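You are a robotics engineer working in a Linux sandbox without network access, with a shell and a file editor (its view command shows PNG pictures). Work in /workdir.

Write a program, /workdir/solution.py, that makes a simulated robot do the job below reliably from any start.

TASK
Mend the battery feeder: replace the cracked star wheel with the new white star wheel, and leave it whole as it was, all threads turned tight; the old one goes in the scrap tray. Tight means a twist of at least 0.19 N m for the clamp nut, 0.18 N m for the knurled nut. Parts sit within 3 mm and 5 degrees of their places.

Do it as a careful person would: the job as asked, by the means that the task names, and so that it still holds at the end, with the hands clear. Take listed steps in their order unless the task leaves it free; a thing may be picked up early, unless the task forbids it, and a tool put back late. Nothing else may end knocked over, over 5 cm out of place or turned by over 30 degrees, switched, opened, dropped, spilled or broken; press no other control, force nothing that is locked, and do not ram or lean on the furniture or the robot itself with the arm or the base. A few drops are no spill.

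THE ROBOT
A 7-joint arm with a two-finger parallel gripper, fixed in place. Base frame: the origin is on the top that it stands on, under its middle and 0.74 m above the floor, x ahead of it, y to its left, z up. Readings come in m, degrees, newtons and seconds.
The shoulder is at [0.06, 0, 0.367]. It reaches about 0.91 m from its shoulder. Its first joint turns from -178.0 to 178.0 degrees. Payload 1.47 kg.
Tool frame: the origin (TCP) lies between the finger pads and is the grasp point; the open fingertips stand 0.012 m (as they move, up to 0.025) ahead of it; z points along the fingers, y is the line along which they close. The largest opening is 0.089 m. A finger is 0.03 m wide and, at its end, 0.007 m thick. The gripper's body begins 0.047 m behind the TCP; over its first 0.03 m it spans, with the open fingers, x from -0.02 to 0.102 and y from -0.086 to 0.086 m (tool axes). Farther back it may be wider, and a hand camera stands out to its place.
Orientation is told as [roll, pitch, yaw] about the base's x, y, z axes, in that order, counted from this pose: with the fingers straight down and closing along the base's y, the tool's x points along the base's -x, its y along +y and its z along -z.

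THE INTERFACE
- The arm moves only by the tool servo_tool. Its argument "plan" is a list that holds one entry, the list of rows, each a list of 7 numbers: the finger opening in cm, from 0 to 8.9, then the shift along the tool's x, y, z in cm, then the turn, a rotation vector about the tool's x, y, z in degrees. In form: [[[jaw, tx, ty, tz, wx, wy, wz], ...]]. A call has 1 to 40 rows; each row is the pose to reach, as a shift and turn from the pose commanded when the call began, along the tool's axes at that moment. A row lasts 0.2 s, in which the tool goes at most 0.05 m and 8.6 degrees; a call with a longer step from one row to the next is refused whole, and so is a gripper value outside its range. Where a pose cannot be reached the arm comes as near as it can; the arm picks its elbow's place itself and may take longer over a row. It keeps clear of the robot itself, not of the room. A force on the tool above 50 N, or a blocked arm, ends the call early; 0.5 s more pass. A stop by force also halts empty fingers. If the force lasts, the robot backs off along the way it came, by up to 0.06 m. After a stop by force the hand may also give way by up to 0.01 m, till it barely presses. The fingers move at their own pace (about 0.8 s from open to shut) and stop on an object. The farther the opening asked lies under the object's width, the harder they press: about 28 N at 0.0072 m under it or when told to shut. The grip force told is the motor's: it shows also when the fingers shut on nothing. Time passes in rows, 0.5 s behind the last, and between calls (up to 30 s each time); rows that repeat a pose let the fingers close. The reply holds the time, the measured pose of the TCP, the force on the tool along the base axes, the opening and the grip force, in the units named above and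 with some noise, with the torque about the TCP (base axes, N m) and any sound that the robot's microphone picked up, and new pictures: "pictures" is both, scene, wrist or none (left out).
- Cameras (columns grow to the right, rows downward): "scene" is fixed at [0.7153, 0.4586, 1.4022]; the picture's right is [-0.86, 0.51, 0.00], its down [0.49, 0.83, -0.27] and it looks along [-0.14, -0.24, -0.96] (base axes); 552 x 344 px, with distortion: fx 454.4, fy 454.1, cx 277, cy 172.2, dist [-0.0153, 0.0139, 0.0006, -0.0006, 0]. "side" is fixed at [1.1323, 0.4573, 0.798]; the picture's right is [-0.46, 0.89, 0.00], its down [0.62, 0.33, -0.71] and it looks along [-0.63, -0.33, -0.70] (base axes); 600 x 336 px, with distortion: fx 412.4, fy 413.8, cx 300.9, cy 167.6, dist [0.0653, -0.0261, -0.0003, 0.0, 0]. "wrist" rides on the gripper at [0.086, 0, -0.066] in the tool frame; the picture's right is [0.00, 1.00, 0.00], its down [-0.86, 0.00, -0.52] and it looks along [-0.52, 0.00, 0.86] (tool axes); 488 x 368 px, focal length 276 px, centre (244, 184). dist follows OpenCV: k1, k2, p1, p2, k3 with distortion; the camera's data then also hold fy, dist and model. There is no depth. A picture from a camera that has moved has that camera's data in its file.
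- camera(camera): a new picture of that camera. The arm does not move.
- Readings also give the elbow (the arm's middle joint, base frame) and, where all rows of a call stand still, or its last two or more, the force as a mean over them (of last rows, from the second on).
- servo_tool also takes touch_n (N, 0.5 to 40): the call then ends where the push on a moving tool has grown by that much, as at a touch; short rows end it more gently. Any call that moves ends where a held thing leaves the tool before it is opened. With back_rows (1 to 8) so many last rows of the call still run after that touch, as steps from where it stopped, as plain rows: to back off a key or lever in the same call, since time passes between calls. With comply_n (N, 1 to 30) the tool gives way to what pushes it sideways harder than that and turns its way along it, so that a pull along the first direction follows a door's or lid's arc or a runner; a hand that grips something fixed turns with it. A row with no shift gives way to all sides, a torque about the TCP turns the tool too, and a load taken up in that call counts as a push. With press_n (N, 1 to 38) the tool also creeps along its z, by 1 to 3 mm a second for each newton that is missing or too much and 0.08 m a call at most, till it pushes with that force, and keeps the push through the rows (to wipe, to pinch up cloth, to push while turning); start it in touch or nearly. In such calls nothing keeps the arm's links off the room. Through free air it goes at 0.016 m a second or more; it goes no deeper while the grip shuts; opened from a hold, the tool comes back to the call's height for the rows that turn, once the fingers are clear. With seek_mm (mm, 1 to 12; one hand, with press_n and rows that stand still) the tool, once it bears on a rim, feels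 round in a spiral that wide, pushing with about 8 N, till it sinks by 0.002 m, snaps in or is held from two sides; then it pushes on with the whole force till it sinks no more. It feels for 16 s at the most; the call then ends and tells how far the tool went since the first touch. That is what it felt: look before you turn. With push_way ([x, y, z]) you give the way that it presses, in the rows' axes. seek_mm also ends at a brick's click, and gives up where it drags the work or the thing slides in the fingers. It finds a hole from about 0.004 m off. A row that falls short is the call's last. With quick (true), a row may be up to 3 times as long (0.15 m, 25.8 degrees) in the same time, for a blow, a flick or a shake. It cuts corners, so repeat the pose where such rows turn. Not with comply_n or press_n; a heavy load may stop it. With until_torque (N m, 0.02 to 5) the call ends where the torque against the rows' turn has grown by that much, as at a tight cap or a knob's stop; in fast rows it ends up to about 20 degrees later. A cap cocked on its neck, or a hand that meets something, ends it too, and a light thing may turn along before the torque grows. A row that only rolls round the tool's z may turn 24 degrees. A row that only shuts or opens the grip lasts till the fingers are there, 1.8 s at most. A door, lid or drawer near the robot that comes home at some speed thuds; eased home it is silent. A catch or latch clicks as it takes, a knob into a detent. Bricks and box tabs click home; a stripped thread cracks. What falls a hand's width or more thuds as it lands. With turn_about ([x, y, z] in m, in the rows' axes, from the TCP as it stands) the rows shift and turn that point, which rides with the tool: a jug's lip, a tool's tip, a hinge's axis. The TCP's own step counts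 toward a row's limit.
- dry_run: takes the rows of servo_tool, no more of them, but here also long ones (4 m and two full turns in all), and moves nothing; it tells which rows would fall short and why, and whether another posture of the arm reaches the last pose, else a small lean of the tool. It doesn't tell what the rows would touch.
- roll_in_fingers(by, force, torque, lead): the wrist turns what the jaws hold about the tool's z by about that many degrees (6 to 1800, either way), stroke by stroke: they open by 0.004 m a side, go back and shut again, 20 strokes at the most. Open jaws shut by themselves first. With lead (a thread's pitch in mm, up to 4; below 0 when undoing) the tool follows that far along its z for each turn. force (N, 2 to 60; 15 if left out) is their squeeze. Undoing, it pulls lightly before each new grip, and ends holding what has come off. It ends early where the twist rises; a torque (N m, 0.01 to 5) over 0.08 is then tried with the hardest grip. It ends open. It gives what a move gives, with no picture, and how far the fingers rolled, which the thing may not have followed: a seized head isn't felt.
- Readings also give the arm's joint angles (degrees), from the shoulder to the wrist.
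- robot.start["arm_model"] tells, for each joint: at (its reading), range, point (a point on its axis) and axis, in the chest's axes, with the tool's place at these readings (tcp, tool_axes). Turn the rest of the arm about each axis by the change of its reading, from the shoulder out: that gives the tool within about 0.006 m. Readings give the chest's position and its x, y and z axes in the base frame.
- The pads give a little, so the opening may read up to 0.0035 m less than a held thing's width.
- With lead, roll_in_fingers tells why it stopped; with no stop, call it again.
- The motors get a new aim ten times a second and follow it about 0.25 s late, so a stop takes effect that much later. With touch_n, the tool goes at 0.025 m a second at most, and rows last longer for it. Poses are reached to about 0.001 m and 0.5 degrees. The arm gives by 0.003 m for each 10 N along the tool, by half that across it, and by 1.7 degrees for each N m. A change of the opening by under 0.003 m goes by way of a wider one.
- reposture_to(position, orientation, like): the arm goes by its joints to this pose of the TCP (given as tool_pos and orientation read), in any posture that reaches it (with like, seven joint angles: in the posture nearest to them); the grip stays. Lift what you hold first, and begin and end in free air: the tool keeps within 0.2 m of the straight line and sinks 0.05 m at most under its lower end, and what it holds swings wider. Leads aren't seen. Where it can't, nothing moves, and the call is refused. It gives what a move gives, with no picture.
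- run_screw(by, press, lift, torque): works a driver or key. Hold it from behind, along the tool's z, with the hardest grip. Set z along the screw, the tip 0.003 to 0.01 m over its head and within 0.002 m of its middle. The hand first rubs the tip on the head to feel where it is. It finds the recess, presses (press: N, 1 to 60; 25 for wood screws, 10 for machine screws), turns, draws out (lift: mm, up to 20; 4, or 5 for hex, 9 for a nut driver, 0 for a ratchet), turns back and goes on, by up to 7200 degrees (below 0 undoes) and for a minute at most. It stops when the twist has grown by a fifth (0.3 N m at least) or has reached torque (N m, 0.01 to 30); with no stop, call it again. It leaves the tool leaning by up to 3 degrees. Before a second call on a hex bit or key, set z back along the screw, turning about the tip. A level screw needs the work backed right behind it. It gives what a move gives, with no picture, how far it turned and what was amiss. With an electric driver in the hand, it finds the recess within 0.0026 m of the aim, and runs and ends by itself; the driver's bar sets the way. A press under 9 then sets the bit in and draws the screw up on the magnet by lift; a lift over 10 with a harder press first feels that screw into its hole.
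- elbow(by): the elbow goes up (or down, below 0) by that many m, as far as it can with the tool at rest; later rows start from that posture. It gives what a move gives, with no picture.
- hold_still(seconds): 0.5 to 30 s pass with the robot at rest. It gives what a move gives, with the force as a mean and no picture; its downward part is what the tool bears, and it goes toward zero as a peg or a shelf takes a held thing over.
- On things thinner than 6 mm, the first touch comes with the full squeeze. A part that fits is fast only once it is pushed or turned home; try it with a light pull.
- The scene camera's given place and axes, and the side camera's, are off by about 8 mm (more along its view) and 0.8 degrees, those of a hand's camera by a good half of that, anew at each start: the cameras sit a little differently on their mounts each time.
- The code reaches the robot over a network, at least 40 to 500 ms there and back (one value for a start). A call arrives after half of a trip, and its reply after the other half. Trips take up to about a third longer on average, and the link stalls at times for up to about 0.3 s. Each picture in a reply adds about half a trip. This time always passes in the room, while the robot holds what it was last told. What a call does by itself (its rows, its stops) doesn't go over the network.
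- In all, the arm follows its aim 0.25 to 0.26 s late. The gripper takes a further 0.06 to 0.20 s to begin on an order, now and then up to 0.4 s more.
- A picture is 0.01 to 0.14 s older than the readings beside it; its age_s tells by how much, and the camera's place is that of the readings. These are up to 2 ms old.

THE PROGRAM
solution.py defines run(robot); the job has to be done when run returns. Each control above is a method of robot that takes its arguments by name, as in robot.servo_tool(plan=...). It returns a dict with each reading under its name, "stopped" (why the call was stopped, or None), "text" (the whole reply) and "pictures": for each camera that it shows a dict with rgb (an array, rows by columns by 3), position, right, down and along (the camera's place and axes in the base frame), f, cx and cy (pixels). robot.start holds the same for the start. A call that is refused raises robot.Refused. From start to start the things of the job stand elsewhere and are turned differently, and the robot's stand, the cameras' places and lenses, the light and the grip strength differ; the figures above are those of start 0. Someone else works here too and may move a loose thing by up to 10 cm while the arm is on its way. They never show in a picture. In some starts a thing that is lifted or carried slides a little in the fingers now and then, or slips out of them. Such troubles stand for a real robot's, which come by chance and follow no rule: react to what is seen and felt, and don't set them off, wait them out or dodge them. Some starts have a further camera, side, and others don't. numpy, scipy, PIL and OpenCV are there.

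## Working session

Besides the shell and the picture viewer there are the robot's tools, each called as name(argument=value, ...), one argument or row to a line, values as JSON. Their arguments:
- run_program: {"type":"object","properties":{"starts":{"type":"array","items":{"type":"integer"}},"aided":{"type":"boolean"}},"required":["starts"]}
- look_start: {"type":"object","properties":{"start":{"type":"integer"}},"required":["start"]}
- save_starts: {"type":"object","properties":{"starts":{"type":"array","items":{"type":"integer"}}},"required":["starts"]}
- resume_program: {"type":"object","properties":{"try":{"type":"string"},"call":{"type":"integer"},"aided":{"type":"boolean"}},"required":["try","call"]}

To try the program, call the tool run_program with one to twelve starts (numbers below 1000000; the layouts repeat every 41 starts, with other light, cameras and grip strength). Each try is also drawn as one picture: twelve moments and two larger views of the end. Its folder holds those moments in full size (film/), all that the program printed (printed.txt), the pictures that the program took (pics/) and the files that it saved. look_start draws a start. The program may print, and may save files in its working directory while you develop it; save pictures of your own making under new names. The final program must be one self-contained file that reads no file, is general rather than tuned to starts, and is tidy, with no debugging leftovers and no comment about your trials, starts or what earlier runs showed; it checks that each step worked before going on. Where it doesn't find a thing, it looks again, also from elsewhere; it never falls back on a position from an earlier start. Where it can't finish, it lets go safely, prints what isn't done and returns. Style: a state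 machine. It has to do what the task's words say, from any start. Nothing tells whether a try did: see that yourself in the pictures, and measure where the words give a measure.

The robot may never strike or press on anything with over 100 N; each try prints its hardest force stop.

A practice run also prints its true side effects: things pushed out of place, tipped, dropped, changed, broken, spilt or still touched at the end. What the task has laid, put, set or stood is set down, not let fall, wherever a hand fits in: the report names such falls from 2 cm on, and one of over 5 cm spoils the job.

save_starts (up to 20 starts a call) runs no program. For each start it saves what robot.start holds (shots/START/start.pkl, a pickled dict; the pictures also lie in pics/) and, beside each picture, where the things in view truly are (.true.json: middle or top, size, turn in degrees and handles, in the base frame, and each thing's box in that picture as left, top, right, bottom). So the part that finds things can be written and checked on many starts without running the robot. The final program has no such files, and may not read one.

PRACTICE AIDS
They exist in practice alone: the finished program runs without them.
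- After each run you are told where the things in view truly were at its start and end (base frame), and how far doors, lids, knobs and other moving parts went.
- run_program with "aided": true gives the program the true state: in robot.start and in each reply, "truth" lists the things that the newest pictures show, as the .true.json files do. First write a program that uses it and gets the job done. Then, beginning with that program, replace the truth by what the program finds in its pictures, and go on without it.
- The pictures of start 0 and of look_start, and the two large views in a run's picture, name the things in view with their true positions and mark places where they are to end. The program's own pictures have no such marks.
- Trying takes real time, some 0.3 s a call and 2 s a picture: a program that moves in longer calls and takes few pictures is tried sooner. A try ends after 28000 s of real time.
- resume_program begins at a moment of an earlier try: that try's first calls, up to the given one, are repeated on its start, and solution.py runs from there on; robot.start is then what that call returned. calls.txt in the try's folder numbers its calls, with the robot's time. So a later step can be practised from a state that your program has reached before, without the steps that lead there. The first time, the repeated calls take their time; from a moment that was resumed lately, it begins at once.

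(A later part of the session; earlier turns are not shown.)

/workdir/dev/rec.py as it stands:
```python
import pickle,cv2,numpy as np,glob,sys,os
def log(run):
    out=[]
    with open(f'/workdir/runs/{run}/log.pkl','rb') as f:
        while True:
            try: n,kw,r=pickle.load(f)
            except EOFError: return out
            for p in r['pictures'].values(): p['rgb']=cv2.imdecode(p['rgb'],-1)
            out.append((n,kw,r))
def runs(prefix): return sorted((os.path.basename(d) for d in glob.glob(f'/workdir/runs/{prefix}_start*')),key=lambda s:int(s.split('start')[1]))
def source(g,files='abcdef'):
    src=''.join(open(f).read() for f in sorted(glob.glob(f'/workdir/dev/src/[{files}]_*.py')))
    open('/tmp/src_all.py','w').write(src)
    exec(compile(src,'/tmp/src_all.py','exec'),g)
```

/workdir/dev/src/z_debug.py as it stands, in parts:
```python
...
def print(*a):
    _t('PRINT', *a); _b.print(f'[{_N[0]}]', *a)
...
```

View /workdir/runs/014_start0/film.png

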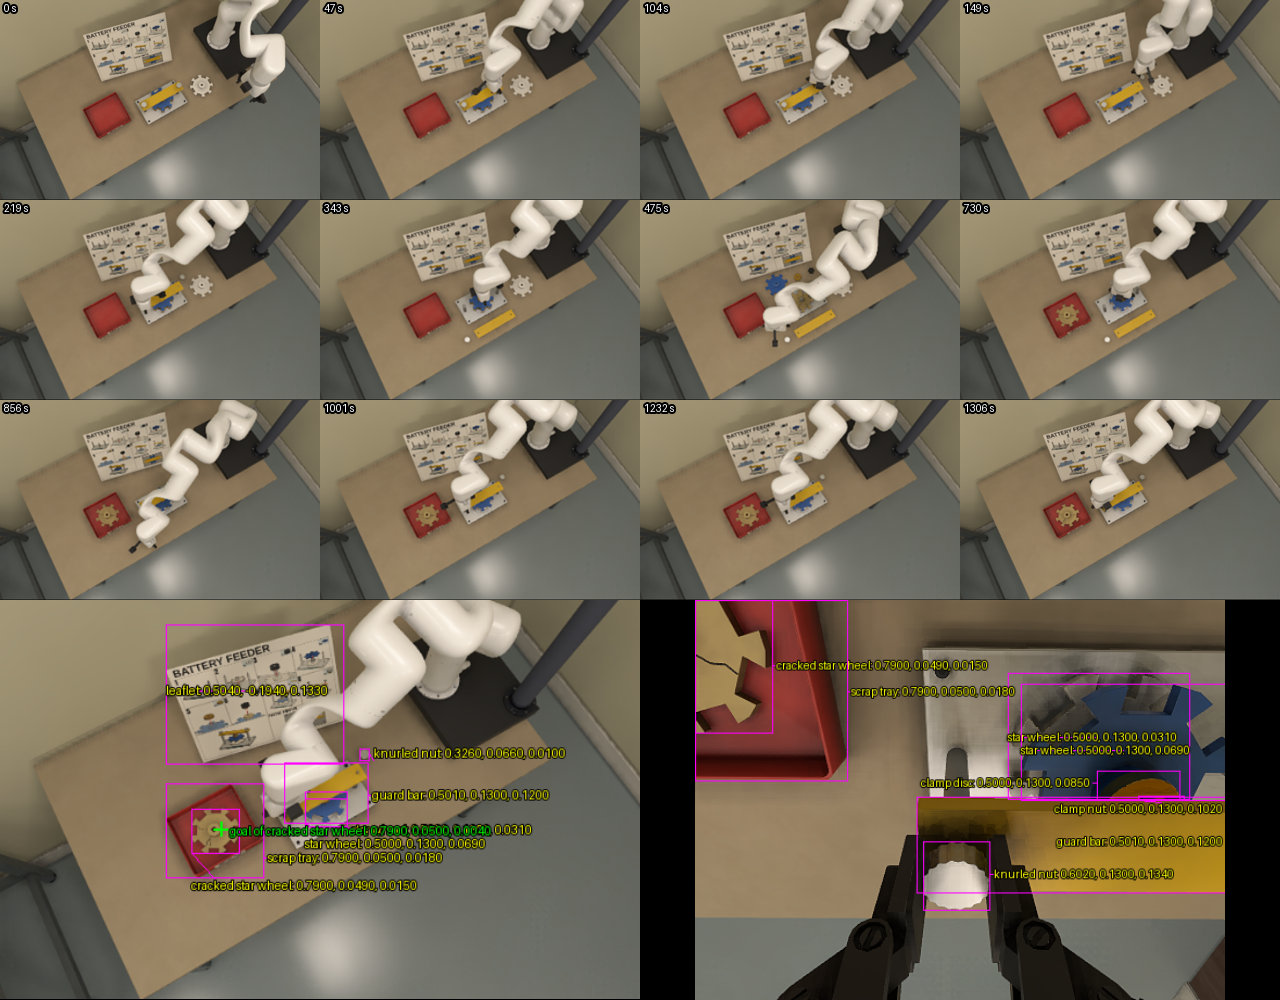

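```bash
cd /workdir; cat > /tmp/a.py <<'E'
import sys; sys.path.insert(0,'dev')
from rec import *
L=log('014_start0')
for i in list(range(419,500)):
    n,kw,r=L[i]
    p=kw['plan'][0]
    print(i,len(p),np.round(p[-1],1).tolist(),r['time'],r['tool_pos'],r['orientation'][:2],r['contact_force'],r['wrist_torque'],r['width'],r['finger_force'],r['joint angles'][6])
print(L[438][2]['text'])
E
python3 /tmp/a.py | cut -c1-200
```

```text
419 6 [0.0, -0.0, 0.0, 1.3, 0.0, 0.0, 0.0] 876.4 [0.6022, 0.1299, 0.1589] [-0.1, 0.0] [0.1, -0.2, 0.8] [0.03, -0.02, -0.01] 0.0262 28.2 -142.5
420 1 [0.0, 0.0, 0.0, 0.2, 0.0, 0.0, 0.0] 877.5 [0.6022, 0.1299, 0.1589] [-0.1, 0.1] [-3.8, -2.9, 5.4] [0.03, 0.05, 0.03] 0.0262 28.4 -142.4
421 37 [0.0, 0.0, 0.0, 0.1, 0.0, 0.0, 300.0] 885.7 [0.602, 0.1302, 0.1581] [0.0, 0.0] [-1.0, 0.7, 2.4] [-0.02, -0.01, -0.04] 0.0262 27.9 131.1
422 4 [0.0, 0.0, 0.0, -0.6, 0.0, 0.0, 0.0] 887.4 [0.6019, 0.1302, 0.1581] [-0.1, -0.1] [11.5, 1.2, -12.4] [0.03, -0.13, -0.03] 0.0262 27.7 131.1
423 1 [0.0, 0.0, 0.0, 0.4, 0.0, 0.0, 0.0] 888.4 [0.6019, 0.1302, 0.1581] [-0.1, -0.1] [5.5, 0.5, -4.1] [0.01, -0.08, 0.03] 0.0262 27.3 131.2
424 1 [4.2, 0.0, 0.0, 0.0, 0.0, 0.0, 0.0] 890.3 [0.6019, 0.1302, 0.158] [-0.1, -0.1] [0.8, -0.4, 0.9] [-0.01, -0.03, 0.03] 0.0424 0.0 131.3
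425 13 [3.8, 0.0, 0.0, 0.0, 0.0, 0.0, -281.3] 893.9 [0.6026, 0.1295, 0.1586] [0.2, 0.1] [-0.3, -1.3, 0.0] [-0.01, -0.02, 0.0] 0.0382 0.1 -125.4
426 14 [0.0, 0.0, 0.0, 0.1, 0.0, 0.0, 300.0] 897.9 [0.6024, 0.1303, 0.1582] [0.0, 0.0] [-0.4, -0.7, 0.7] [-0.01, 0.0, 0.0] 0.0275 28.8 148.5
427 14 [3.8, 0.0, 0.0, 0.0, 0.0, 0.0, -298.5] 901.8 [0.6015, 0.1297, 0.1586] [0.0, 0.0] [-1.1, -0.5, 0.0] [0.01, -0.03, 0.04] 0.0379 0.0 -123.1
428 14 [0.0, 0.0, 0.0, 0.1, 0.0, 0.0, 300.0] 905.8 [0.6019, 0.1297, 0.1577] [0.0, -0.1] [-0.2, 0.8, -0.3] [0.0, 0.02, -0.01] 0.0274 28.2 149.4
429 14 [3.8, 0.0, 0.0, 0.0, 0.0, 0.0, -299.4] 909.9 [0.602, 0.1311, 0.1575] [0.0, 0.0] [-1.5, 0.4, 0.2] [-0.04, -0.03, -0.01] 0.0379 0.0 -122.6
430 14 [0.0, 0.0, 0.0, 0.1, 0.0, 0.0, 300.0] 914.6 [0.6022, 0.1301, 0.1564] [0.0, -0.1] [2.1, 0.5, -0.3] [-0.02, -0.07, -0.03] 0.0272 28.3 149.9
431 14 [3.8, 0.0, 0.0, 0.0, 0.0, 0.0, -299.9] 918.5 [0.603, 0.1305, 0.1582] [0.1, -0.2] [0.1, 0.0, 0.6] [0.0, -0.01, 0.01] 0.0379 0.0 -122.7
432 14 [0.0, 0.0, 0.0, 0.1, 0.0, 0.0, 300.0] 923.3 [0.6022, 0.1299, 0.1574] [0.1, -0.3] [-1.9, -0.5, 1.6] [0.04, 0.0, -0.05] 0.0274 27.6 149.4
433 14 [3.8, 0.0, 0.0, 0.0, 0.0, 0.0, -299.4] 927.3 [0.6027, 0.1299, 0.1566] [0.1, 0.0] [1.0, -0.4, 0.9] [-0.05, 0.03, 0.02] 0.0381 0.1 -122.3
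434 14 [0.0, 0.0, 0.0, 0.1, 0.0, 0.0, 300.0] 931.5 [0.6023, 0.1301, 0.1552] [0.2, -0.2] [-0.2, -0.3, 0.1] [0.0, 0.0, 0.02] 0.0272 27.3 150.4
435 14 [3.8, 0.0, 0.0, 0.0, 0.0, 0.0, -300.4] 935.5 [0.6019, 0.1318, 0.1556] [0.3, -0.1] [-0.5, -0.4, 0.3] [-0.03, -0.02, 0.01] 0.0381 0.0 -121.9
436 14 [0.0, 0.0, 0.0, 0.1, 0.0, 0.0, 300.0] 939.6 [0.6014, 0.1298, 0.1551] [0.1, 0.0] [-3.6, -1.8, 2.4] [0.01, 0.0, 0.01] 0.027 28.0 150.3
437 14 [3.8, 0.0, 0.0, 0.0, 0.0, 0.0, -300.3] 944.0 [0.6023, 0.1308, 0.154] [0.0, 0.0] [0.1, 0.0, 0.9] [-0.03, 0.02, -0.01] 0.0381 0.1 -122.2
438 14 [0.0, 0.0, 0.0, 0.1, 0.0, 0.0, 300.0] 946.3 [0.6025, 0.1313, 0.1539] [0.0, 0.1] [1.1, 1.2, -0.1] [-0.06, 0.06, -0.03] 0.027 28.4 -59.7
439 1 [3.8, 0.0, 0.0, 0.0, 0.0, 0.0, 0.0] 947.8 [0.6015, 0.1299, 0.1537] [-0.1, 0.1] [0.4, 0.0, -0.1] [0.01, -0.02, 0.0] 0.0387 0.1 -59.8
440 2 [3.8, 0.0, 0.0, 0.0, 0.0, 0.0, 29.8] 949.0 [0.6014, 0.1304, 0.1536] [-0.2, 0.1] [-0.2, 0.6, 0.0] [-0.03, 0.0, -0.04] 0.0387 0.1 -32.4
441 1 [3.8, 0.0, 0.0, 0.0, 0.0, 0.0, 0.0] 950.0 [0.6015, 0.1304, 0.1537] [-0.1, 0.1] [1.0, -0.3, 0.7] [-0.01, 0.0, 0.0] 0.0387 0.1 -32.6
442 1 [3.8, 0.0, 0.0, 0.0, 0.0, 0.0, 0.0] 951.1 [0.6015, 0.1304, 0.1537] [-0.1, 0.1] [0.6, -0.1, 0.2] [0.02, -0.07, 0.0] 0.0387 0.1 -32.6
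443 1 [3.8, 0.0, 0.0, 0.0, 0.0, 0.0, 0.0] 952.1 [0.6015, 0.1304, 0.1537] [-0.1, 0.1] [0.0, -1.4, -0.1] [-0.03, 0.01, 0.0] 0.0387 0.0 -32.6
444 1 [0.0, 0.0, 0.0, 0.0, 0.0, 0.0, 0.0] 953.6 [0.6019, 0.1301, 0.1538] [-0.1, 0.1] [0.8, -1.2, -0.1] [0.02, 0.0, -0.01] 0.0267 27.9 -32.7
445 1 [0.0, 0.0, 0.0, 0.0, 0.0, 0.0, 7.0] 954.7 [0.6019, 0.1301, 0.1538] [0.0, 0.1] [0.6, -1.1, 0.8] [0.04, 0.08, 0.13] 0.0267 27.6 -26.3
446 1 [0.0, 0.0, 0.0, 0.0, 0.0, 0.0, 3.0] 955.7 [0.6019, 0.13, 0.1538] [-0.1, 0.2] [2.2, 1.6, -0.7] [0.04, 0.01, 0.13] 0.0267 27.9 -23.8
447 1 [0.0, 0.0, 0.0, 0.0, 0.0, 0.0, 3.0] 956.8 [0.6019, 0.13, 0.1538] [-0.2, 0.2] [3.6, 0.7, 0.2] [0.01, 0.01, 0.16] 0.0267 28.1 -21.4
448 1 [0.0, 0.0, 0.0, 0.0, 0.0, 0.0, 3.0] 957.8 [0.6019, 0.13, 0.1538] [-0.2, 0.0] [1.8, -0.2, 0.0] [0.0, -0.06, 0.15] 0.0267 28.0 -18.2
449 1 [0.0, 0.0, 0.0, 0.0, 0.0, 0.0, 3.0] 958.8 [0.6019, 0.13, 0.1538] [-0.2, 0.1] [1.4, -0.6, 0.3] [-0.06, 0.02, 0.18] 0.0267 28.1 -15.5
450 1 [0.0, 0.0, 0.0, 0.0, 0.0, 0.0, 3.0] 959.9 [0.6019, 0.13, 0.1538] [-0.2, 0.2] [-0.3, -0.7, 1.0] [0.03, 0.0, 0.21] 0.0267 28.3 -13.2
451 1 [0.0, 0.0, 0.0, 0.0, 0.0, 0.0, 3.0] 960.9 [0.602, 0.13, 0.1537] [-0.2, 0.2] [0.5, -0.9, 1.1] [0.01, -0.04, 0.25] 0.0267 27.7 -10.4
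452 1 [0.0, 0.0, 0.0, 0.0, 0.0, 0.0, 3.0] 962.0 [0.602, 0.13, 0.1537] [-0.1, 0.2] [0.3, -0.4, -0.1] [0.02, 0.06, 0.3] 0.0267 28.2 -7.5
453 1 [0.0, 0.0, 0.0, 0.0, 0.0, 0.0, 0.0] 963.0 [0.6019, 0.13, 0.1537] [-0.1, 0.2] [-0.3, -0.1, -0.4] [0.07, 0.04, 0.17] 0.0267 28.2 -7.2
454 1 [0.0, 0.0, 0.0, 0.0, 0.0, 0.0, 0.0] 964.0 [0.6019, 0.13, 0.1537] [-0.1, 0.2] [-0.8, 0.0, -0.3] [-0.11, -0.02, 0.06] 0.0267 27.7 -7.1
455 1 [0.0, 0.0, 0.0, 0.0, 0.0, 0.0, 0.0] 965.1 [0.6019, 0.13, 0.1537] [-0.1, 0.2] [-0.5, 0.8, -0.3] [-0.08, 0.01, 0.14] 0.0267 27.6 -7.1
456 1 [0.0, 0.0, 0.0, 0.0, 0.0, 0.0, 3.0] 966.1 [0.602, 0.13, 0.1537] [-0.1, 0.2] [0.1, 0.3, 0.9] [0.07, -0.04, 0.35] 0.0267 28.1 -4.8
457 1 [0.0, 0.0, 0.0, 0.0, 0.0, 0.0, 0.0] 967.2 [0.6019, 0.13, 0.1537] [-0.1, 0.2] [0.3, 1.4, 0.5] [0.05, -0.07, 0.23] 0.0267 28.0 -4.6
458 1 [0.0, 0.0, 0.0, 0.0, 0.0, 0.0, 0.0] 968.2 [0.6019, 0.13, 0.1537] [-0.1, 0.2] [0.0, -0.2, 0.2] [-0.21, -0.02, 0.22] 0.0267 27.6 -4.5
459 1 [0.0, 0.0, 0.0, 0.0, 0.0, 0.0, 0.0] 969.2 [0.6019, 0.13, 0.1537] [-0.1, 0.2] [-1.3, -0.9, 1.1] [-0.02, 0.06, 0.05] 0.0267 27.6 -4.4
460 1 [0.0, 0.0, 0.0, 0.0, 0.0, 0.0, 3.0] 970.3 [0.602, 0.13, 0.1537] [-0.1, 0.2] [0.1, -0.7, 0.6] [-0.03, -0.04, 0.39] 0.0267 27.5 -2.3
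461 1 [0.0, 0.0, 0.0, 0.0, 0.0, 0.0, 0.0] 971.3 [0.602, 0.13, 0.1537] [-0.1, 0.2] [0.8, -0.2, 0.5] [0.18, -0.1, 0.12] 0.0267 27.8 -2.0
462 1 [0.0, 0.0, 0.0, 0.0, 0.0, 0.0, 0.0] 972.3 [0.602, 0.13, 0.1537] [-0.1, 0.2] [-0.6, -0.3, 0.5] [0.07, 0.14, 0.08] 0.0267 27.4 -1.9
463 1 [0.0, 0.0, 0.0, 0.0, 0.0, 0.0, 0.0] 973.4 [0.602, 0.13, 0.1537] [-0.1, 0.2] [1.8, 0.8, 0.8] [-0.14, -0.09, 0.15] 0.0267 27.6 -1.8
464 1 [0.0, 0.0, 0.0, 0.0, 0.0, 0.0, 3.0] 974.4 [0.6018, 0.13, 0.1537] [0.0, 0.3] [2.0, -2.3, -0.5] [0.01, 0.02, 0.39] 0.0267 28.0 0.6
465 1 [0.0, 0.0, 0.0, 0.0, 0.0, 0.0, 0.0] 975.5 [0.6017, 0.13, 0.1537] [0.0, 0.4] [3.3, -2.0, -1.0] [-0.18, 0.06, 0.24] 0.0267 27.6 0.8
466 1 [0.0, 0.0, 0.0, 0.0, 0.0, 0.0, 0.0] 976.5 [0.6017, 0.13, 0.1537] [0.0, 0.3] [1.2, -1.6, 0.5] [0.21, -0.01, 0.07] 0.0267 28.2 1.0
467 1 [0.0, 0.0, 0.0, 0.0, 0.0, 0.0, 0.0] 977.5 [0.6017, 0.13, 0.1537] [0.0, 0.4] [2.6, -1.3, 0.4] [-0.11, -0.15, 0.2] 0.0267 28.2 1.0
468 1 [0.0, 0.0, 0.0, 0.0, 0.0, 0.0, 3.0] 978.6 [0.6016, 0.1299, 0.1537] [-0.2, 0.1] [2.9, -0.3, 0.0] [0.07, -0.07, 0.45] 0.0269 27.8 3.1
469 1 [0.0, 0.0, 0.0, 0.0, 0.0, 0.0, 0.0] 979.6 [0.6016, 0.1299, 0.1537] [-0.2, 0.1] [1.6, -0.3, -0.5] [0.07, -0.15, 0.29] 0.0269 27.7 3.4
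470 1 [0.0, 0.0, 0.0, 0.0, 0.0, 0.0, 0.0] 980.8 [0.6016, 0.1299, 0.1537] [-0.2, 0.1] [1.4, 0.2, -0.3] [-0.12, -0.02, 0.26] 0.0269 27.9 3.6
471 1 [0.0, 0.0, 0.0, 0.0, 0.0, 0.0, 0.0] 982.6 [0.6016, 0.1299, 0.1537] [-0.2, 0.1] [1.3, 0.5, -2.3] [0.04, -0.16, 0.23] 0.0269 28.4 3.7
472 1 [0.0, 0.0, 0.0, 0.0, 0.0, 0.0, 3.0] 983.7 [0.6014, 0.1299, 0.1537] [-0.1, 0.1] [0.5, -0.8, -1.6] [-0.1, -0.01, 0.55] 0.0269 28.4 5.9
473 1 [0.0, 0.0, 0.0, 0.0, 0.0, 0.0, 0.0] 984.8 [0.6014, 0.1299, 0.1538] [-0.1, 0.1] [1.0, 0.8, -2.3] [0.03, -0.12, 0.23] 0.0269 27.6 6.3
474 1 [0.0, 0.0, 0.0, 0.0, 0.0, 0.0, 0.0] 985.8 [0.6014, 0.1299, 0.1538] [-0.1, 0.1] [1.7, 0.3, -2.3] [-0.19, -0.01, 0.28] 0.0269 27.5 6.5
475 1 [0.0, 0.0, 0.0, 0.0, 0.0, 0.0, 0.0] 987.0 [0.6014, 0.1299, 0.1538] [-0.1, 0.1] [1.9, 0.7, -2.2] [-0.21, 0.01, 0.23] 0.0269 28.2 6.6
476 1 [0.0, 0.0, 0.0, 0.0, 0.0, 0.0, 3.0] 988.0 [0.6017, 0.13, 0.1538] [0.0, 0.0] [0.2, -3.0, -1.3] [0.01, 0.01, 0.37] 0.0269 28.2 8.9
477 1 [0.0, 0.0, 0.0, 0.0, 0.0, 0.0, 0.0] 989.1 [0.6017, 0.13, 0.1538] [0.0, 0.0] [-1.6, -2.5, -1.1] [0.06, 0.15, 0.19] 0.0269 27.9 9.2
478 1 [0.0, 0.0, 0.0, 0.0, 0.0, 0.0, 0.0] 990.1 [0.6017, 0.13, 0.1538] [0.0, 0.0] [-1.8, -3.2, -1.1] [-0.18, 0.14, 0.14] 0.0269 28.2 9.3
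479 1 [0.0, 0.0, 0.0, 0.0, 0.0, 0.0, 0.0] 991.1 [0.6017, 0.13, 0.1538] [0.0, 0.0] [-1.4, -3.7, -0.1] [0.05, 0.14, 0.03] 0.0269 27.8 9.4
480 1 [0.0, 0.0, 0.0, 0.0, 0.0, 0.0, 3.0] 992.2 [0.6023, 0.1299, 0.1541] [0.0, 0.2] [1.1, -3.5, -0.5] [-0.01, -0.02, 0.38] 0.0277 27.4 11.8
481 1 [0.0, 0.0, 0.0, 0.0, 0.0, 0.0, 0.0] 993.2 [0.6023, 0.1299, 0.1541] [0.0, 0.2] [0.4, -1.7, -0.6] [-0.14, -0.05, 0.22] 0.0277 27.7 12.0
482 1 [0.0, 0.0, 0.0, 0.0, 0.0, 0.0, 0.0] 994.3 [0.6023, 0.1299, 0.1541] [0.0, 0.2] [1.2, -2.5, -0.3] [-0.12, 0.09, 0.19] 0.0277 27.9 12.1
483 1 [0.0, 0.0, 0.0, 0.0, 0.0, 0.0, 0.0] 995.3 [0.6023, 0.1299, 0.1541] [0.0, 0.2] [-0.2, -3.4, 0.0] [0.13, 0.07, 0.01] 0.0277 28.3 12.2
484 1 [0.0, 0.0, 0.0, 0.0, 0.0, 0.0, 3.0] 996.4 [0.6025, 0.1299, 0.1541] [0.0, 0.2] [1.5, -2.0, 0.7] [0.0, 0.0, 0.38] 0.0277 27.5 14.4
485 1 [0.0, 0.0, 0.0, 0.0, 0.0, 0.0, 0.0] 997.4 [0.6025, 0.1299, 0.1541] [0.0, 0.2] [1.0, -0.6, -0.4] [-0.12, 0.03, 0.32] 0.0277 28.2 14.7
486 1 [0.0, 0.0, 0.0, 0.0, 0.0, 0.0, 0.0] 998.4 [0.6026, 0.1298, 0.1541] [0.0, 0.0] [2.9, -0.2, -0.6] [-0.17, -0.04, 0.27] 0.0277 27.7 14.8
487 1 [0.0, 0.0, 0.0, 0.0, 0.0, 0.0, 0.0] 999.5 [0.6026, 0.1298, 0.1541] [-0.1, -0.1] [3.1, -0.3, -1.2] [0.04, -0.13, 0.17] 0.0277 27.7 14.8
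488 1 [0.0, 0.0, 0.0, 0.0, 0.0, 0.0, 3.0] 1000.5 [0.6019, 0.1299, 0.1542] [0.0, 0.0] [2.6, -1.4, 0.2] [0.06, 0.02, 0.27] 0.0277 28.1 17.5
489 1 [0.0, 0.0, 0.0, 0.0, 0.0, 0.0, 0.0] 1001.5 [0.6019, 0.1299, 0.1542] [0.0, 0.0] [1.9, -0.7, -0.4] [-0.01, -0.14, 0.21] 0.0277 28.1 17.7
490 1 [0.0, 0.0, 0.0, 0.0, 0.0, 0.0, 0.0] 1002.6 [0.6019, 0.1299, 0.1542] [0.0, 0.0] [1.4, -0.7, 0.0] [-0.16, 0.08, 0.13] 0.0277 27.7 17.8
491 1 [0.0, 0.0, 0.0, 0.0, 0.0, 0.0, 0.0] 1003.6 [0.6019, 0.1299, 0.1542] [0.0, 0.0] [1.0, -2.5, 0.2] [-0.01, 0.07, -0.04] 0.0277 28.1 17.8
492 1 [0.0, 0.0, 0.0, 0.0, 0.0, 0.0, 3.0] 1004.6 [0.6016, 0.13, 0.1541] [0.1, 0.1] [2.8, -2.5, -0.7] [0.01, -0.03, 0.24] 0.0277 27.6 20.1
493 1 [0.0, 0.0, 0.0, 0.0, 0.0, 0.0, 3.0] 1005.7 [0.6008, 0.1303, 0.1542] [0.1, 0.1] [-0.2, -1.5, 1.0] [-0.03, -0.04, 0.25] 0.0274 27.7 23.3
494 1 [0.0, 0.0, 0.0, 0.0, 0.0, 0.0, 3.0] 1006.7 [0.6006, 0.1304, 0.1542] [0.1, 0.1] [0.1, 0.1, -0.9] [0.1, -0.05, 0.19] 0.0274 27.6 25.9
495 1 [0.0, 0.0, 0.0, 0.0, 0.0, 0.0, 3.0] 1007.8 [0.6012, 0.1302, 0.1542] [0.0, -0.1] [-1.9, -0.3, -0.1] [0.07, -0.01, 0.15] 0.0269 28.2 28.5
496 1 [0.0, 0.0, 0.0, 0.0, 0.0, 0.0, 3.0] 1008.8 [0.6013, 0.1303, 0.1543] [0.0, -0.1] [-1.9, -0.6, 0.3] [0.08, 0.03, 0.28] 0.0269 28.0 31.0
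497 1 [0.0, 0.0, 0.0, 0.0, 0.0, 0.0, 0.0] 1009.9 [0.6013, 0.1302, 0.1543] [0.0, -0.2] [0.0, -0.9, -0.6] [-0.01, 0.16, 0.04] 0.0269 28.0 31.2
498 1 [0.0, 0.0, 0.0, 0.0, 0.0, 0.0, 0.0] 1010.9 [0.6013, 0.1302, 0.1543] [0.0, -0.2] [0.6, 0.1, -0.2] [-0.2, 0.11, 0.12] 0.0269 27.5 31.3
499 1 [0.0, 0.0, 0.0, 0.0, 0.0, 0.0, 0.0] 1011.9 [0.6013, 0.1302, 0.1543] [0.0, -0.2] [0.5, -0.2, -1.0] [0.17, -0.18, 0.05] 0.0269 27.9 31.4
time: 946.3
tool_pos: [0.6025, 0.1313, 0.1539]
orientation: [0.0, 0.1, -103.8]
contact_force: [1.1, 1.2, -0.1]
wrist_torque: [-0.06, 0.06, -0.03]
width: 0.027
finger_force: 28.4
joint angles: [7.7, 29.7, 6.4, 107.0, -4.4, 43.5, -59.7]
elbow: [0.2502, 0.0311, 0.595]
joints allow a turn about the tool's z of: [270.0, -150.0]
chest position: [0.0002, -0.0, 0.367]
chest axes: [[1.0, 0.0001, 0.0], [-0.0001, 1.0, 0.0], [0.0, 0.0, 1.0]]
stopped in row 6: the torque grew by the amount asked; the commanded pose is now the measured one
```

```bash
cd /workdir; cat > /tmp/a.py <<'E'
import sys; sys.path.insert(0,'dev')
from rec import *
L=log('014_start0')
for i in list(range(361,376))+list(range(388,399)):
    n,kw,r=L[i]
    p=kw['plan'][0]
    print(i,len(p),np.round(p[-1],2).tolist(),r['time'],r['tool_pos'],r['orientation'],r['contact_force'],r['wrist_torque'],r['width'],r['joint angles'][6])
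print(L[396][2]['text'][-300:])
for i in (392,400):
    print([ (t['name'],t.get('middle'),t.get('turn')) for t in L[i][2]['truth']] if isinstance(L[i][2]['truth'],list) else L[i][2]['truth'])
L=log('014_start1')
for i in list(range(275,284)):
    n,kw,r=L[i]
    p=kw['plan'][0]
    print(i,len(p),np.round(p[-1],2).tolist(),r['time'],r['tool_pos'],r['contact_force'],r['width'],r['text'][-60:].split('\n')[-1])
E
python3 /tmp/a.py | cut -c1-900; ls runs/014_start1 runs/014_start1/film
```

```text
361 14 [0.0, 0.0, 0.0, 0.1, 0.0, 0.0, 300.0] 781.9 [0.5, 0.1295, 0.1204] [-0.3, 0.1, 92.8] [1.3, 0.7, 0.4] [0.02, 0.0, -0.21] 0.0357 88.6
362 1 [4.6, 0.0, 0.0, 0.0, 0.0, 0.0, 0.0] 783.1 [0.4999, 0.1295, 0.1202] [-0.2, 0.1, 93.6] [0.6, -0.5, 0.2] [0.0, 0.0, 0.03] 0.0463 87.9
363 6 [4.6, 0.0, 0.0, 0.0, 0.0, 0.0, -117.9] 785.1 [0.5002, 0.129, 0.1206] [0.2, 0.3, -148.5] [-0.1, -1.4, -0.1] [0.01, -0.01, 0.01] 0.0463 -18.3
364 1 [4.6, 0.0, 0.0, 0.0, 0.0, 0.0, 0.0] 786.2 [0.5, 0.129, 0.1202] [0.1, 0.3, -148.8] [-0.1, 0.4, -1.0] [-0.03, -0.03, 0.0] 0.0463 -18.1
365 1 [4.6, 0.0, 0.0, 0.0, 0.0, 0.0, 0.0] 787.2 [0.5, 0.129, 0.1203] [0.1, 0.3, -148.8] [-0.4, -0.1, -0.3] [0.01, 0.05, -0.02] 0.0463 -18.1
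366 1 [4.6, 0.0, 0.0, 0.0, 0.0, 0.0, 0.0] 788.3 [0.5, 0.129, 0.1203] [0.1, 0.3, -148.8] [-0.4, -0.2, 0.1] [0.0, -0.04, 0.0] 0.0463 -18.1
367 1 [0.0, 0.0, 0.0, 0.0, 0.0, 0.0, 0.0] 789.5 [0.4996, 0.1298, 0.1205] [0.0, 0.3, -148.8] [-2.1, 2.5, 1.2] [0.04, 0.01, 0.02] 0.0355 -18.1
368 1 [0.0, 0.0, 0.0, 0.0, 0.0, 0.0, 7.0] 790.5 [0.4996, 0.1299, 0.1205] [0.0, 0.3, -154.9] [-4.3, 1.1, 3.5] [-0.01, -0.02, 0.3] 0.0355 -12.4
369 1 [0.0, 0.0, 0.0, 0.0, 0.0, 0.0, 0.0] 791.6 [0.4996, 0.1298, 0.1205] [0.0, 0.2, -154.9] [-3.6, 0.6, 2.2] [0.04, 0.04, 0.3] 0.0355 -12.4
370 1 [0.0, 0.0, 0.0, 0.0, 0.0, 0.0, 0.0] 792.6 [0.4996, 0.1298, 0.1205] [0.0, 0.2, -155.0] [-3.9, 1.2, 3.4] [0.02, 0.04, 0.25] 0.0355 -12.4
371 1 [0.0, 0.0, 0.0, 0.0, 0.0, 0.0, 0.0] 793.7 [0.4996, 0.1298, 0.1205] [0.0, 0.2, -155.1] [-3.3, 2.1, 3.5] [0.02, 0.03, 0.2] 0.0355 -12.3
372 1 [0.0, 0.0, 0.0, 0.0, 0.0, 0.0, 3.0] 794.8 [0.4996, 0.1299, 0.1205] [0.0, 0.3, -157.9] [-1.6, 3.2, -0.7] [-0.01, 0.0, 0.34] 0.0355 -9.7
373 1 [0.0, 0.0, 0.0, 0.0, 0.0, 0.0, 0.0] 795.9 [0.4996, 0.1299, 0.1205] [0.0, 0.2, -158.0] [-0.7, 2.6, 0.3] [0.02, -0.01, 0.31] 0.0355 -9.6
374 1 [0.0, 0.0, 0.0, 0.0, 0.0, 0.0, 0.0] 796.9 [0.4996, 0.1299, 0.1205] [0.0, 0.3, -158.0] [-0.9, 2.8, 0.0] [-0.03, -0.03, 0.34] 0.0355 -9.6
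375 1 [0.0, 0.0, 0.0, 0.0, 0.0, 0.0, 0.0] 797.9 [0.4996, 0.1299, 0.1205] [0.0, 0.3, -158.1] [-0.7, 2.4, -0.1] [0.02, 0.02, 0.21] 0.0355 -9.5
388 3 [0.0, 0.29, -0.01, -1.98, 0.0, -0.0, 0.0] 819.1 [0.4952, 0.2716, 0.0471] [-0.2, 8.1, -179.7] [0.5, -1.1, -2.1] [-0.02, -0.01, 0.01] 0.048 33.6
389 5 [0.0, 1.86, -0.05, -13.07, 0.0, -0.0, 0.0] 820.9 [0.4945, 0.2678, 0.1792] [-0.2, 8.1, -179.7] [-1.0, 0.5, -0.9] [0.0, 0.0, -0.02] 0.048 34.6
390 5 [0.0, 0.39, 13.73, 0.01, 0.02, 0.1, -0.12] 822.9 [0.4974, 0.134, 0.1773] [-0.2, 8.1, -179.7] [0.6, 0.0, -1.6] [-0.02, 0.02, -0.02] 0.048 18.2
391 2 [0.0, 0.12, 0.35, 0.44, 0.02, 0.1, -0.12] 824.2 [0.5002, 0.1309, 0.1736] [-0.2, 8.2, -179.7] [0.4, -0.9, -1.4] [-0.01, 0.05, 0.01] 0.048 17.2
392 2 [0.0, 0.0, 0.0, 0.0, 0.0, 0.0, 0.0] 825.4 [0.5, 0.131, 0.1735] [-0.2, 8.1, -179.6] [0.0, -0.5, -1.4] [0.0, 0.04, 0.0] 0.048 17.2
393 3 [0.0, -0.11, 0.09, 0.52, -0.04, 0.1, 0.23] 827.1 [0.5011, 0.1302, 0.1685] [-0.2, 8.2, -179.7] [-0.1, -0.4, -1.3] [0.02, 0.01, 0.04] 0.048 16.8
394 2 [0.0, -0.21, 0.01, 0.4, -0.02, 0.0, 0.13] 828.4 [0.4998, 0.1298, 0.1645] [-0.2, 8.1, -179.7] [-0.2, 0.5, -1.5] [-0.02, 0.0, 0.0] 0.048 16.6
395 11 [0.0, -0.38, 0.01, 2.7, 0.0, -0.0, 0.0] 830.4 [0.5015, 0.1297, 0.1576] [-0.2, 8.3, -179.7] [0.6, 0.3, -0.9] [0.03, 0.04, 0.01] 0.048 16.2
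396 3 [0.0, 0.0, 0.0, 0.0, 0.0, 0.0, 0.0] 837.4 [0.4975, 0.1299, 0.14] [-0.1, 13.1, 179.6] [-0.7, 0.8, 1.3] [0.01, 0.22, -0.03] 0.048 21.6
397 2 [0.0, -0.07, 0.0, 0.28, -0.0, -0.0, 0.0] 838.6 [0.4975, 0.13, 0.14] [0.0, 13.1, 179.6] [-3.4, -1.1, 6.0] [-0.11, 0.33, 0.1] 0.048 21.7
398 1 [6.2, 0.0, 0.0, 0.0, 0.0, 0.0, 0.0] 840.5 [0.4975, 0.13, 0.14] [-0.1, 13.1, 179.6] [0.3, -0.6, -0.4] [-0.01, -0.03, 0.05] 0.0623 21.6
z of: [200.0, -240.0]
the tool went since the first touch: [-0.0035, 0.0002, -0.0176]
chest position: [0.0002, -0.0, 0.367]
chest axes: [[1.0, 0.0, 0.0], [0.0, 1.0, 0.0], [0.0, 0.0, 1.0]]
stopped in row 3: it sank and bears again, or is held from two sides; the commanded pose is now the measured one
[('star wheel', None, None), ('star wheel', None, None), ('clamp disc', None, None), ('guard bar', None, None), ('knurled nut', None, None), ('knurled nut', None, None), ('cracked star wheel', None, None), ('scrap tray', None, None), ('leaflet', None, None), ('scrap tray', None, None)]
[('star wheel', None, None), ('star wheel', None, None), ('clamp disc', None, None), ('guard bar', None, None), ('knurled nut', None, None), ('knurled nut', None, None), ('cracked star wheel', None, None), ('scrap tray', None, None), ('leaflet', None, None), ('scrap tray', None, None)]
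275 2 [5.2, -0.0, 0.0, -0.92, 0.0, -0.0, 0.0] 575.8 [0.5502, 0.2297, 0.1382] [1.1, 0.7, 0.6] 0.052 st axes: [[1.0, 0.0, 0.0], [0.0, 1.0, 0.0], [0.0, 0.0, 1.0]]
276 5 [5.0, -9.61, 13.53, 0.03, 0.12, 0.08, 20.08] 577.5 [0.5496, 0.0635, 0.138] [0.2, 0.1, -0.3] 0.0501 : [[1.0, -0.0001, 0.0], [0.0001, 1.0, 0.0], [0.0, 0.0, 1.0]]
277 3 [5.0, -0.11, -0.04, 4.38, -0.1, -0.1, 0.08] 578.9 [0.5489, 0.0643, 0.0946] [0.0, 0.3, 0.5] 0.0501 st axes: [[1.0, 0.0, 0.0], [0.0, 1.0, 0.0], [0.0, 0.0, 1.0]]
278 2 [5.0, 0.0, 0.0, 0.0, 0.0, 0.0, 0.0] 580.0 [0.5489, 0.0642, 0.0948] [-0.6, 0.5, 0.1] 0.0501 st axes: [[1.0, 0.0, 0.0], [0.0, 1.0, 0.0], [0.0, 0.0, 1.0]]
279 3 [5.0, -0.04, 0.05, 3.46, -0.1, 0.1, 0.07] 581.8 [0.5487, 0.0629, 0.0607] [0.3, -0.6, 0.2] 0.0501 st axes: [[1.0, 0.0, 0.0], [0.0, 1.0, 0.0], [0.0, 0.0, 1.0]]
280 6 [5.0, 0.01, -0.07, 2.25, -0.1, 0.1, 0.07] 583.8 [0.5482, 0.0638, 0.0375] [-0.3, 0.0, 0.2] 0.0501 st axes: [[1.0, 0.0, 0.0], [0.0, 1.0, 0.0], [0.0, 0.0, 1.0]]
281 2 [5.0, 0.03, 0.02, 0.33, 0.2, -0.3, -0.03] 584.9 [0.5483, 0.0637, 0.0341] [0.8, 0.5, 0.2] 0.0501 st axes: [[1.0, 0.0, 0.0], [0.0, 1.0, 0.0], [0.0, 0.0, 1.0]]
282 1 [0.0, 0.0, 0.0, 0.0, 0.0, 0.0, 0.0] 586.4 [0.5483, 0.0636, 0.0342] [-0.4, -1.2, 0.1] 0.0 st axes: [[1.0, 0.0, 0.0], [0.0, 1.0, 0.0], [0.0, 0.0, 1.0]]
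283 1 [5.0, 0.0, 0.0, 0.0, 0.0, 0.0, 0.0] 588.0 [0.5483, 0.0636, 0.0341] [0.4, 0.5, -0.4] 0.0497 st axes: [[1.0, 0.0, 0.0], [0.0, 1.0, 0.0], [0.0, 0.0, 1.0]]
runs/014_start1:
calls.txt
film
film.png
log.pkl
pics
printed.txt
solution.py
trace.txt

runs/014_start1/film:
00_0s.png
01_24s.png
02_56s.png
03_93s.png
04_120s.png
05_152s.png
06_197s.png
07_254s.png
08_319s.png
09_416s.png
10_521s.png
11_589s.png
```

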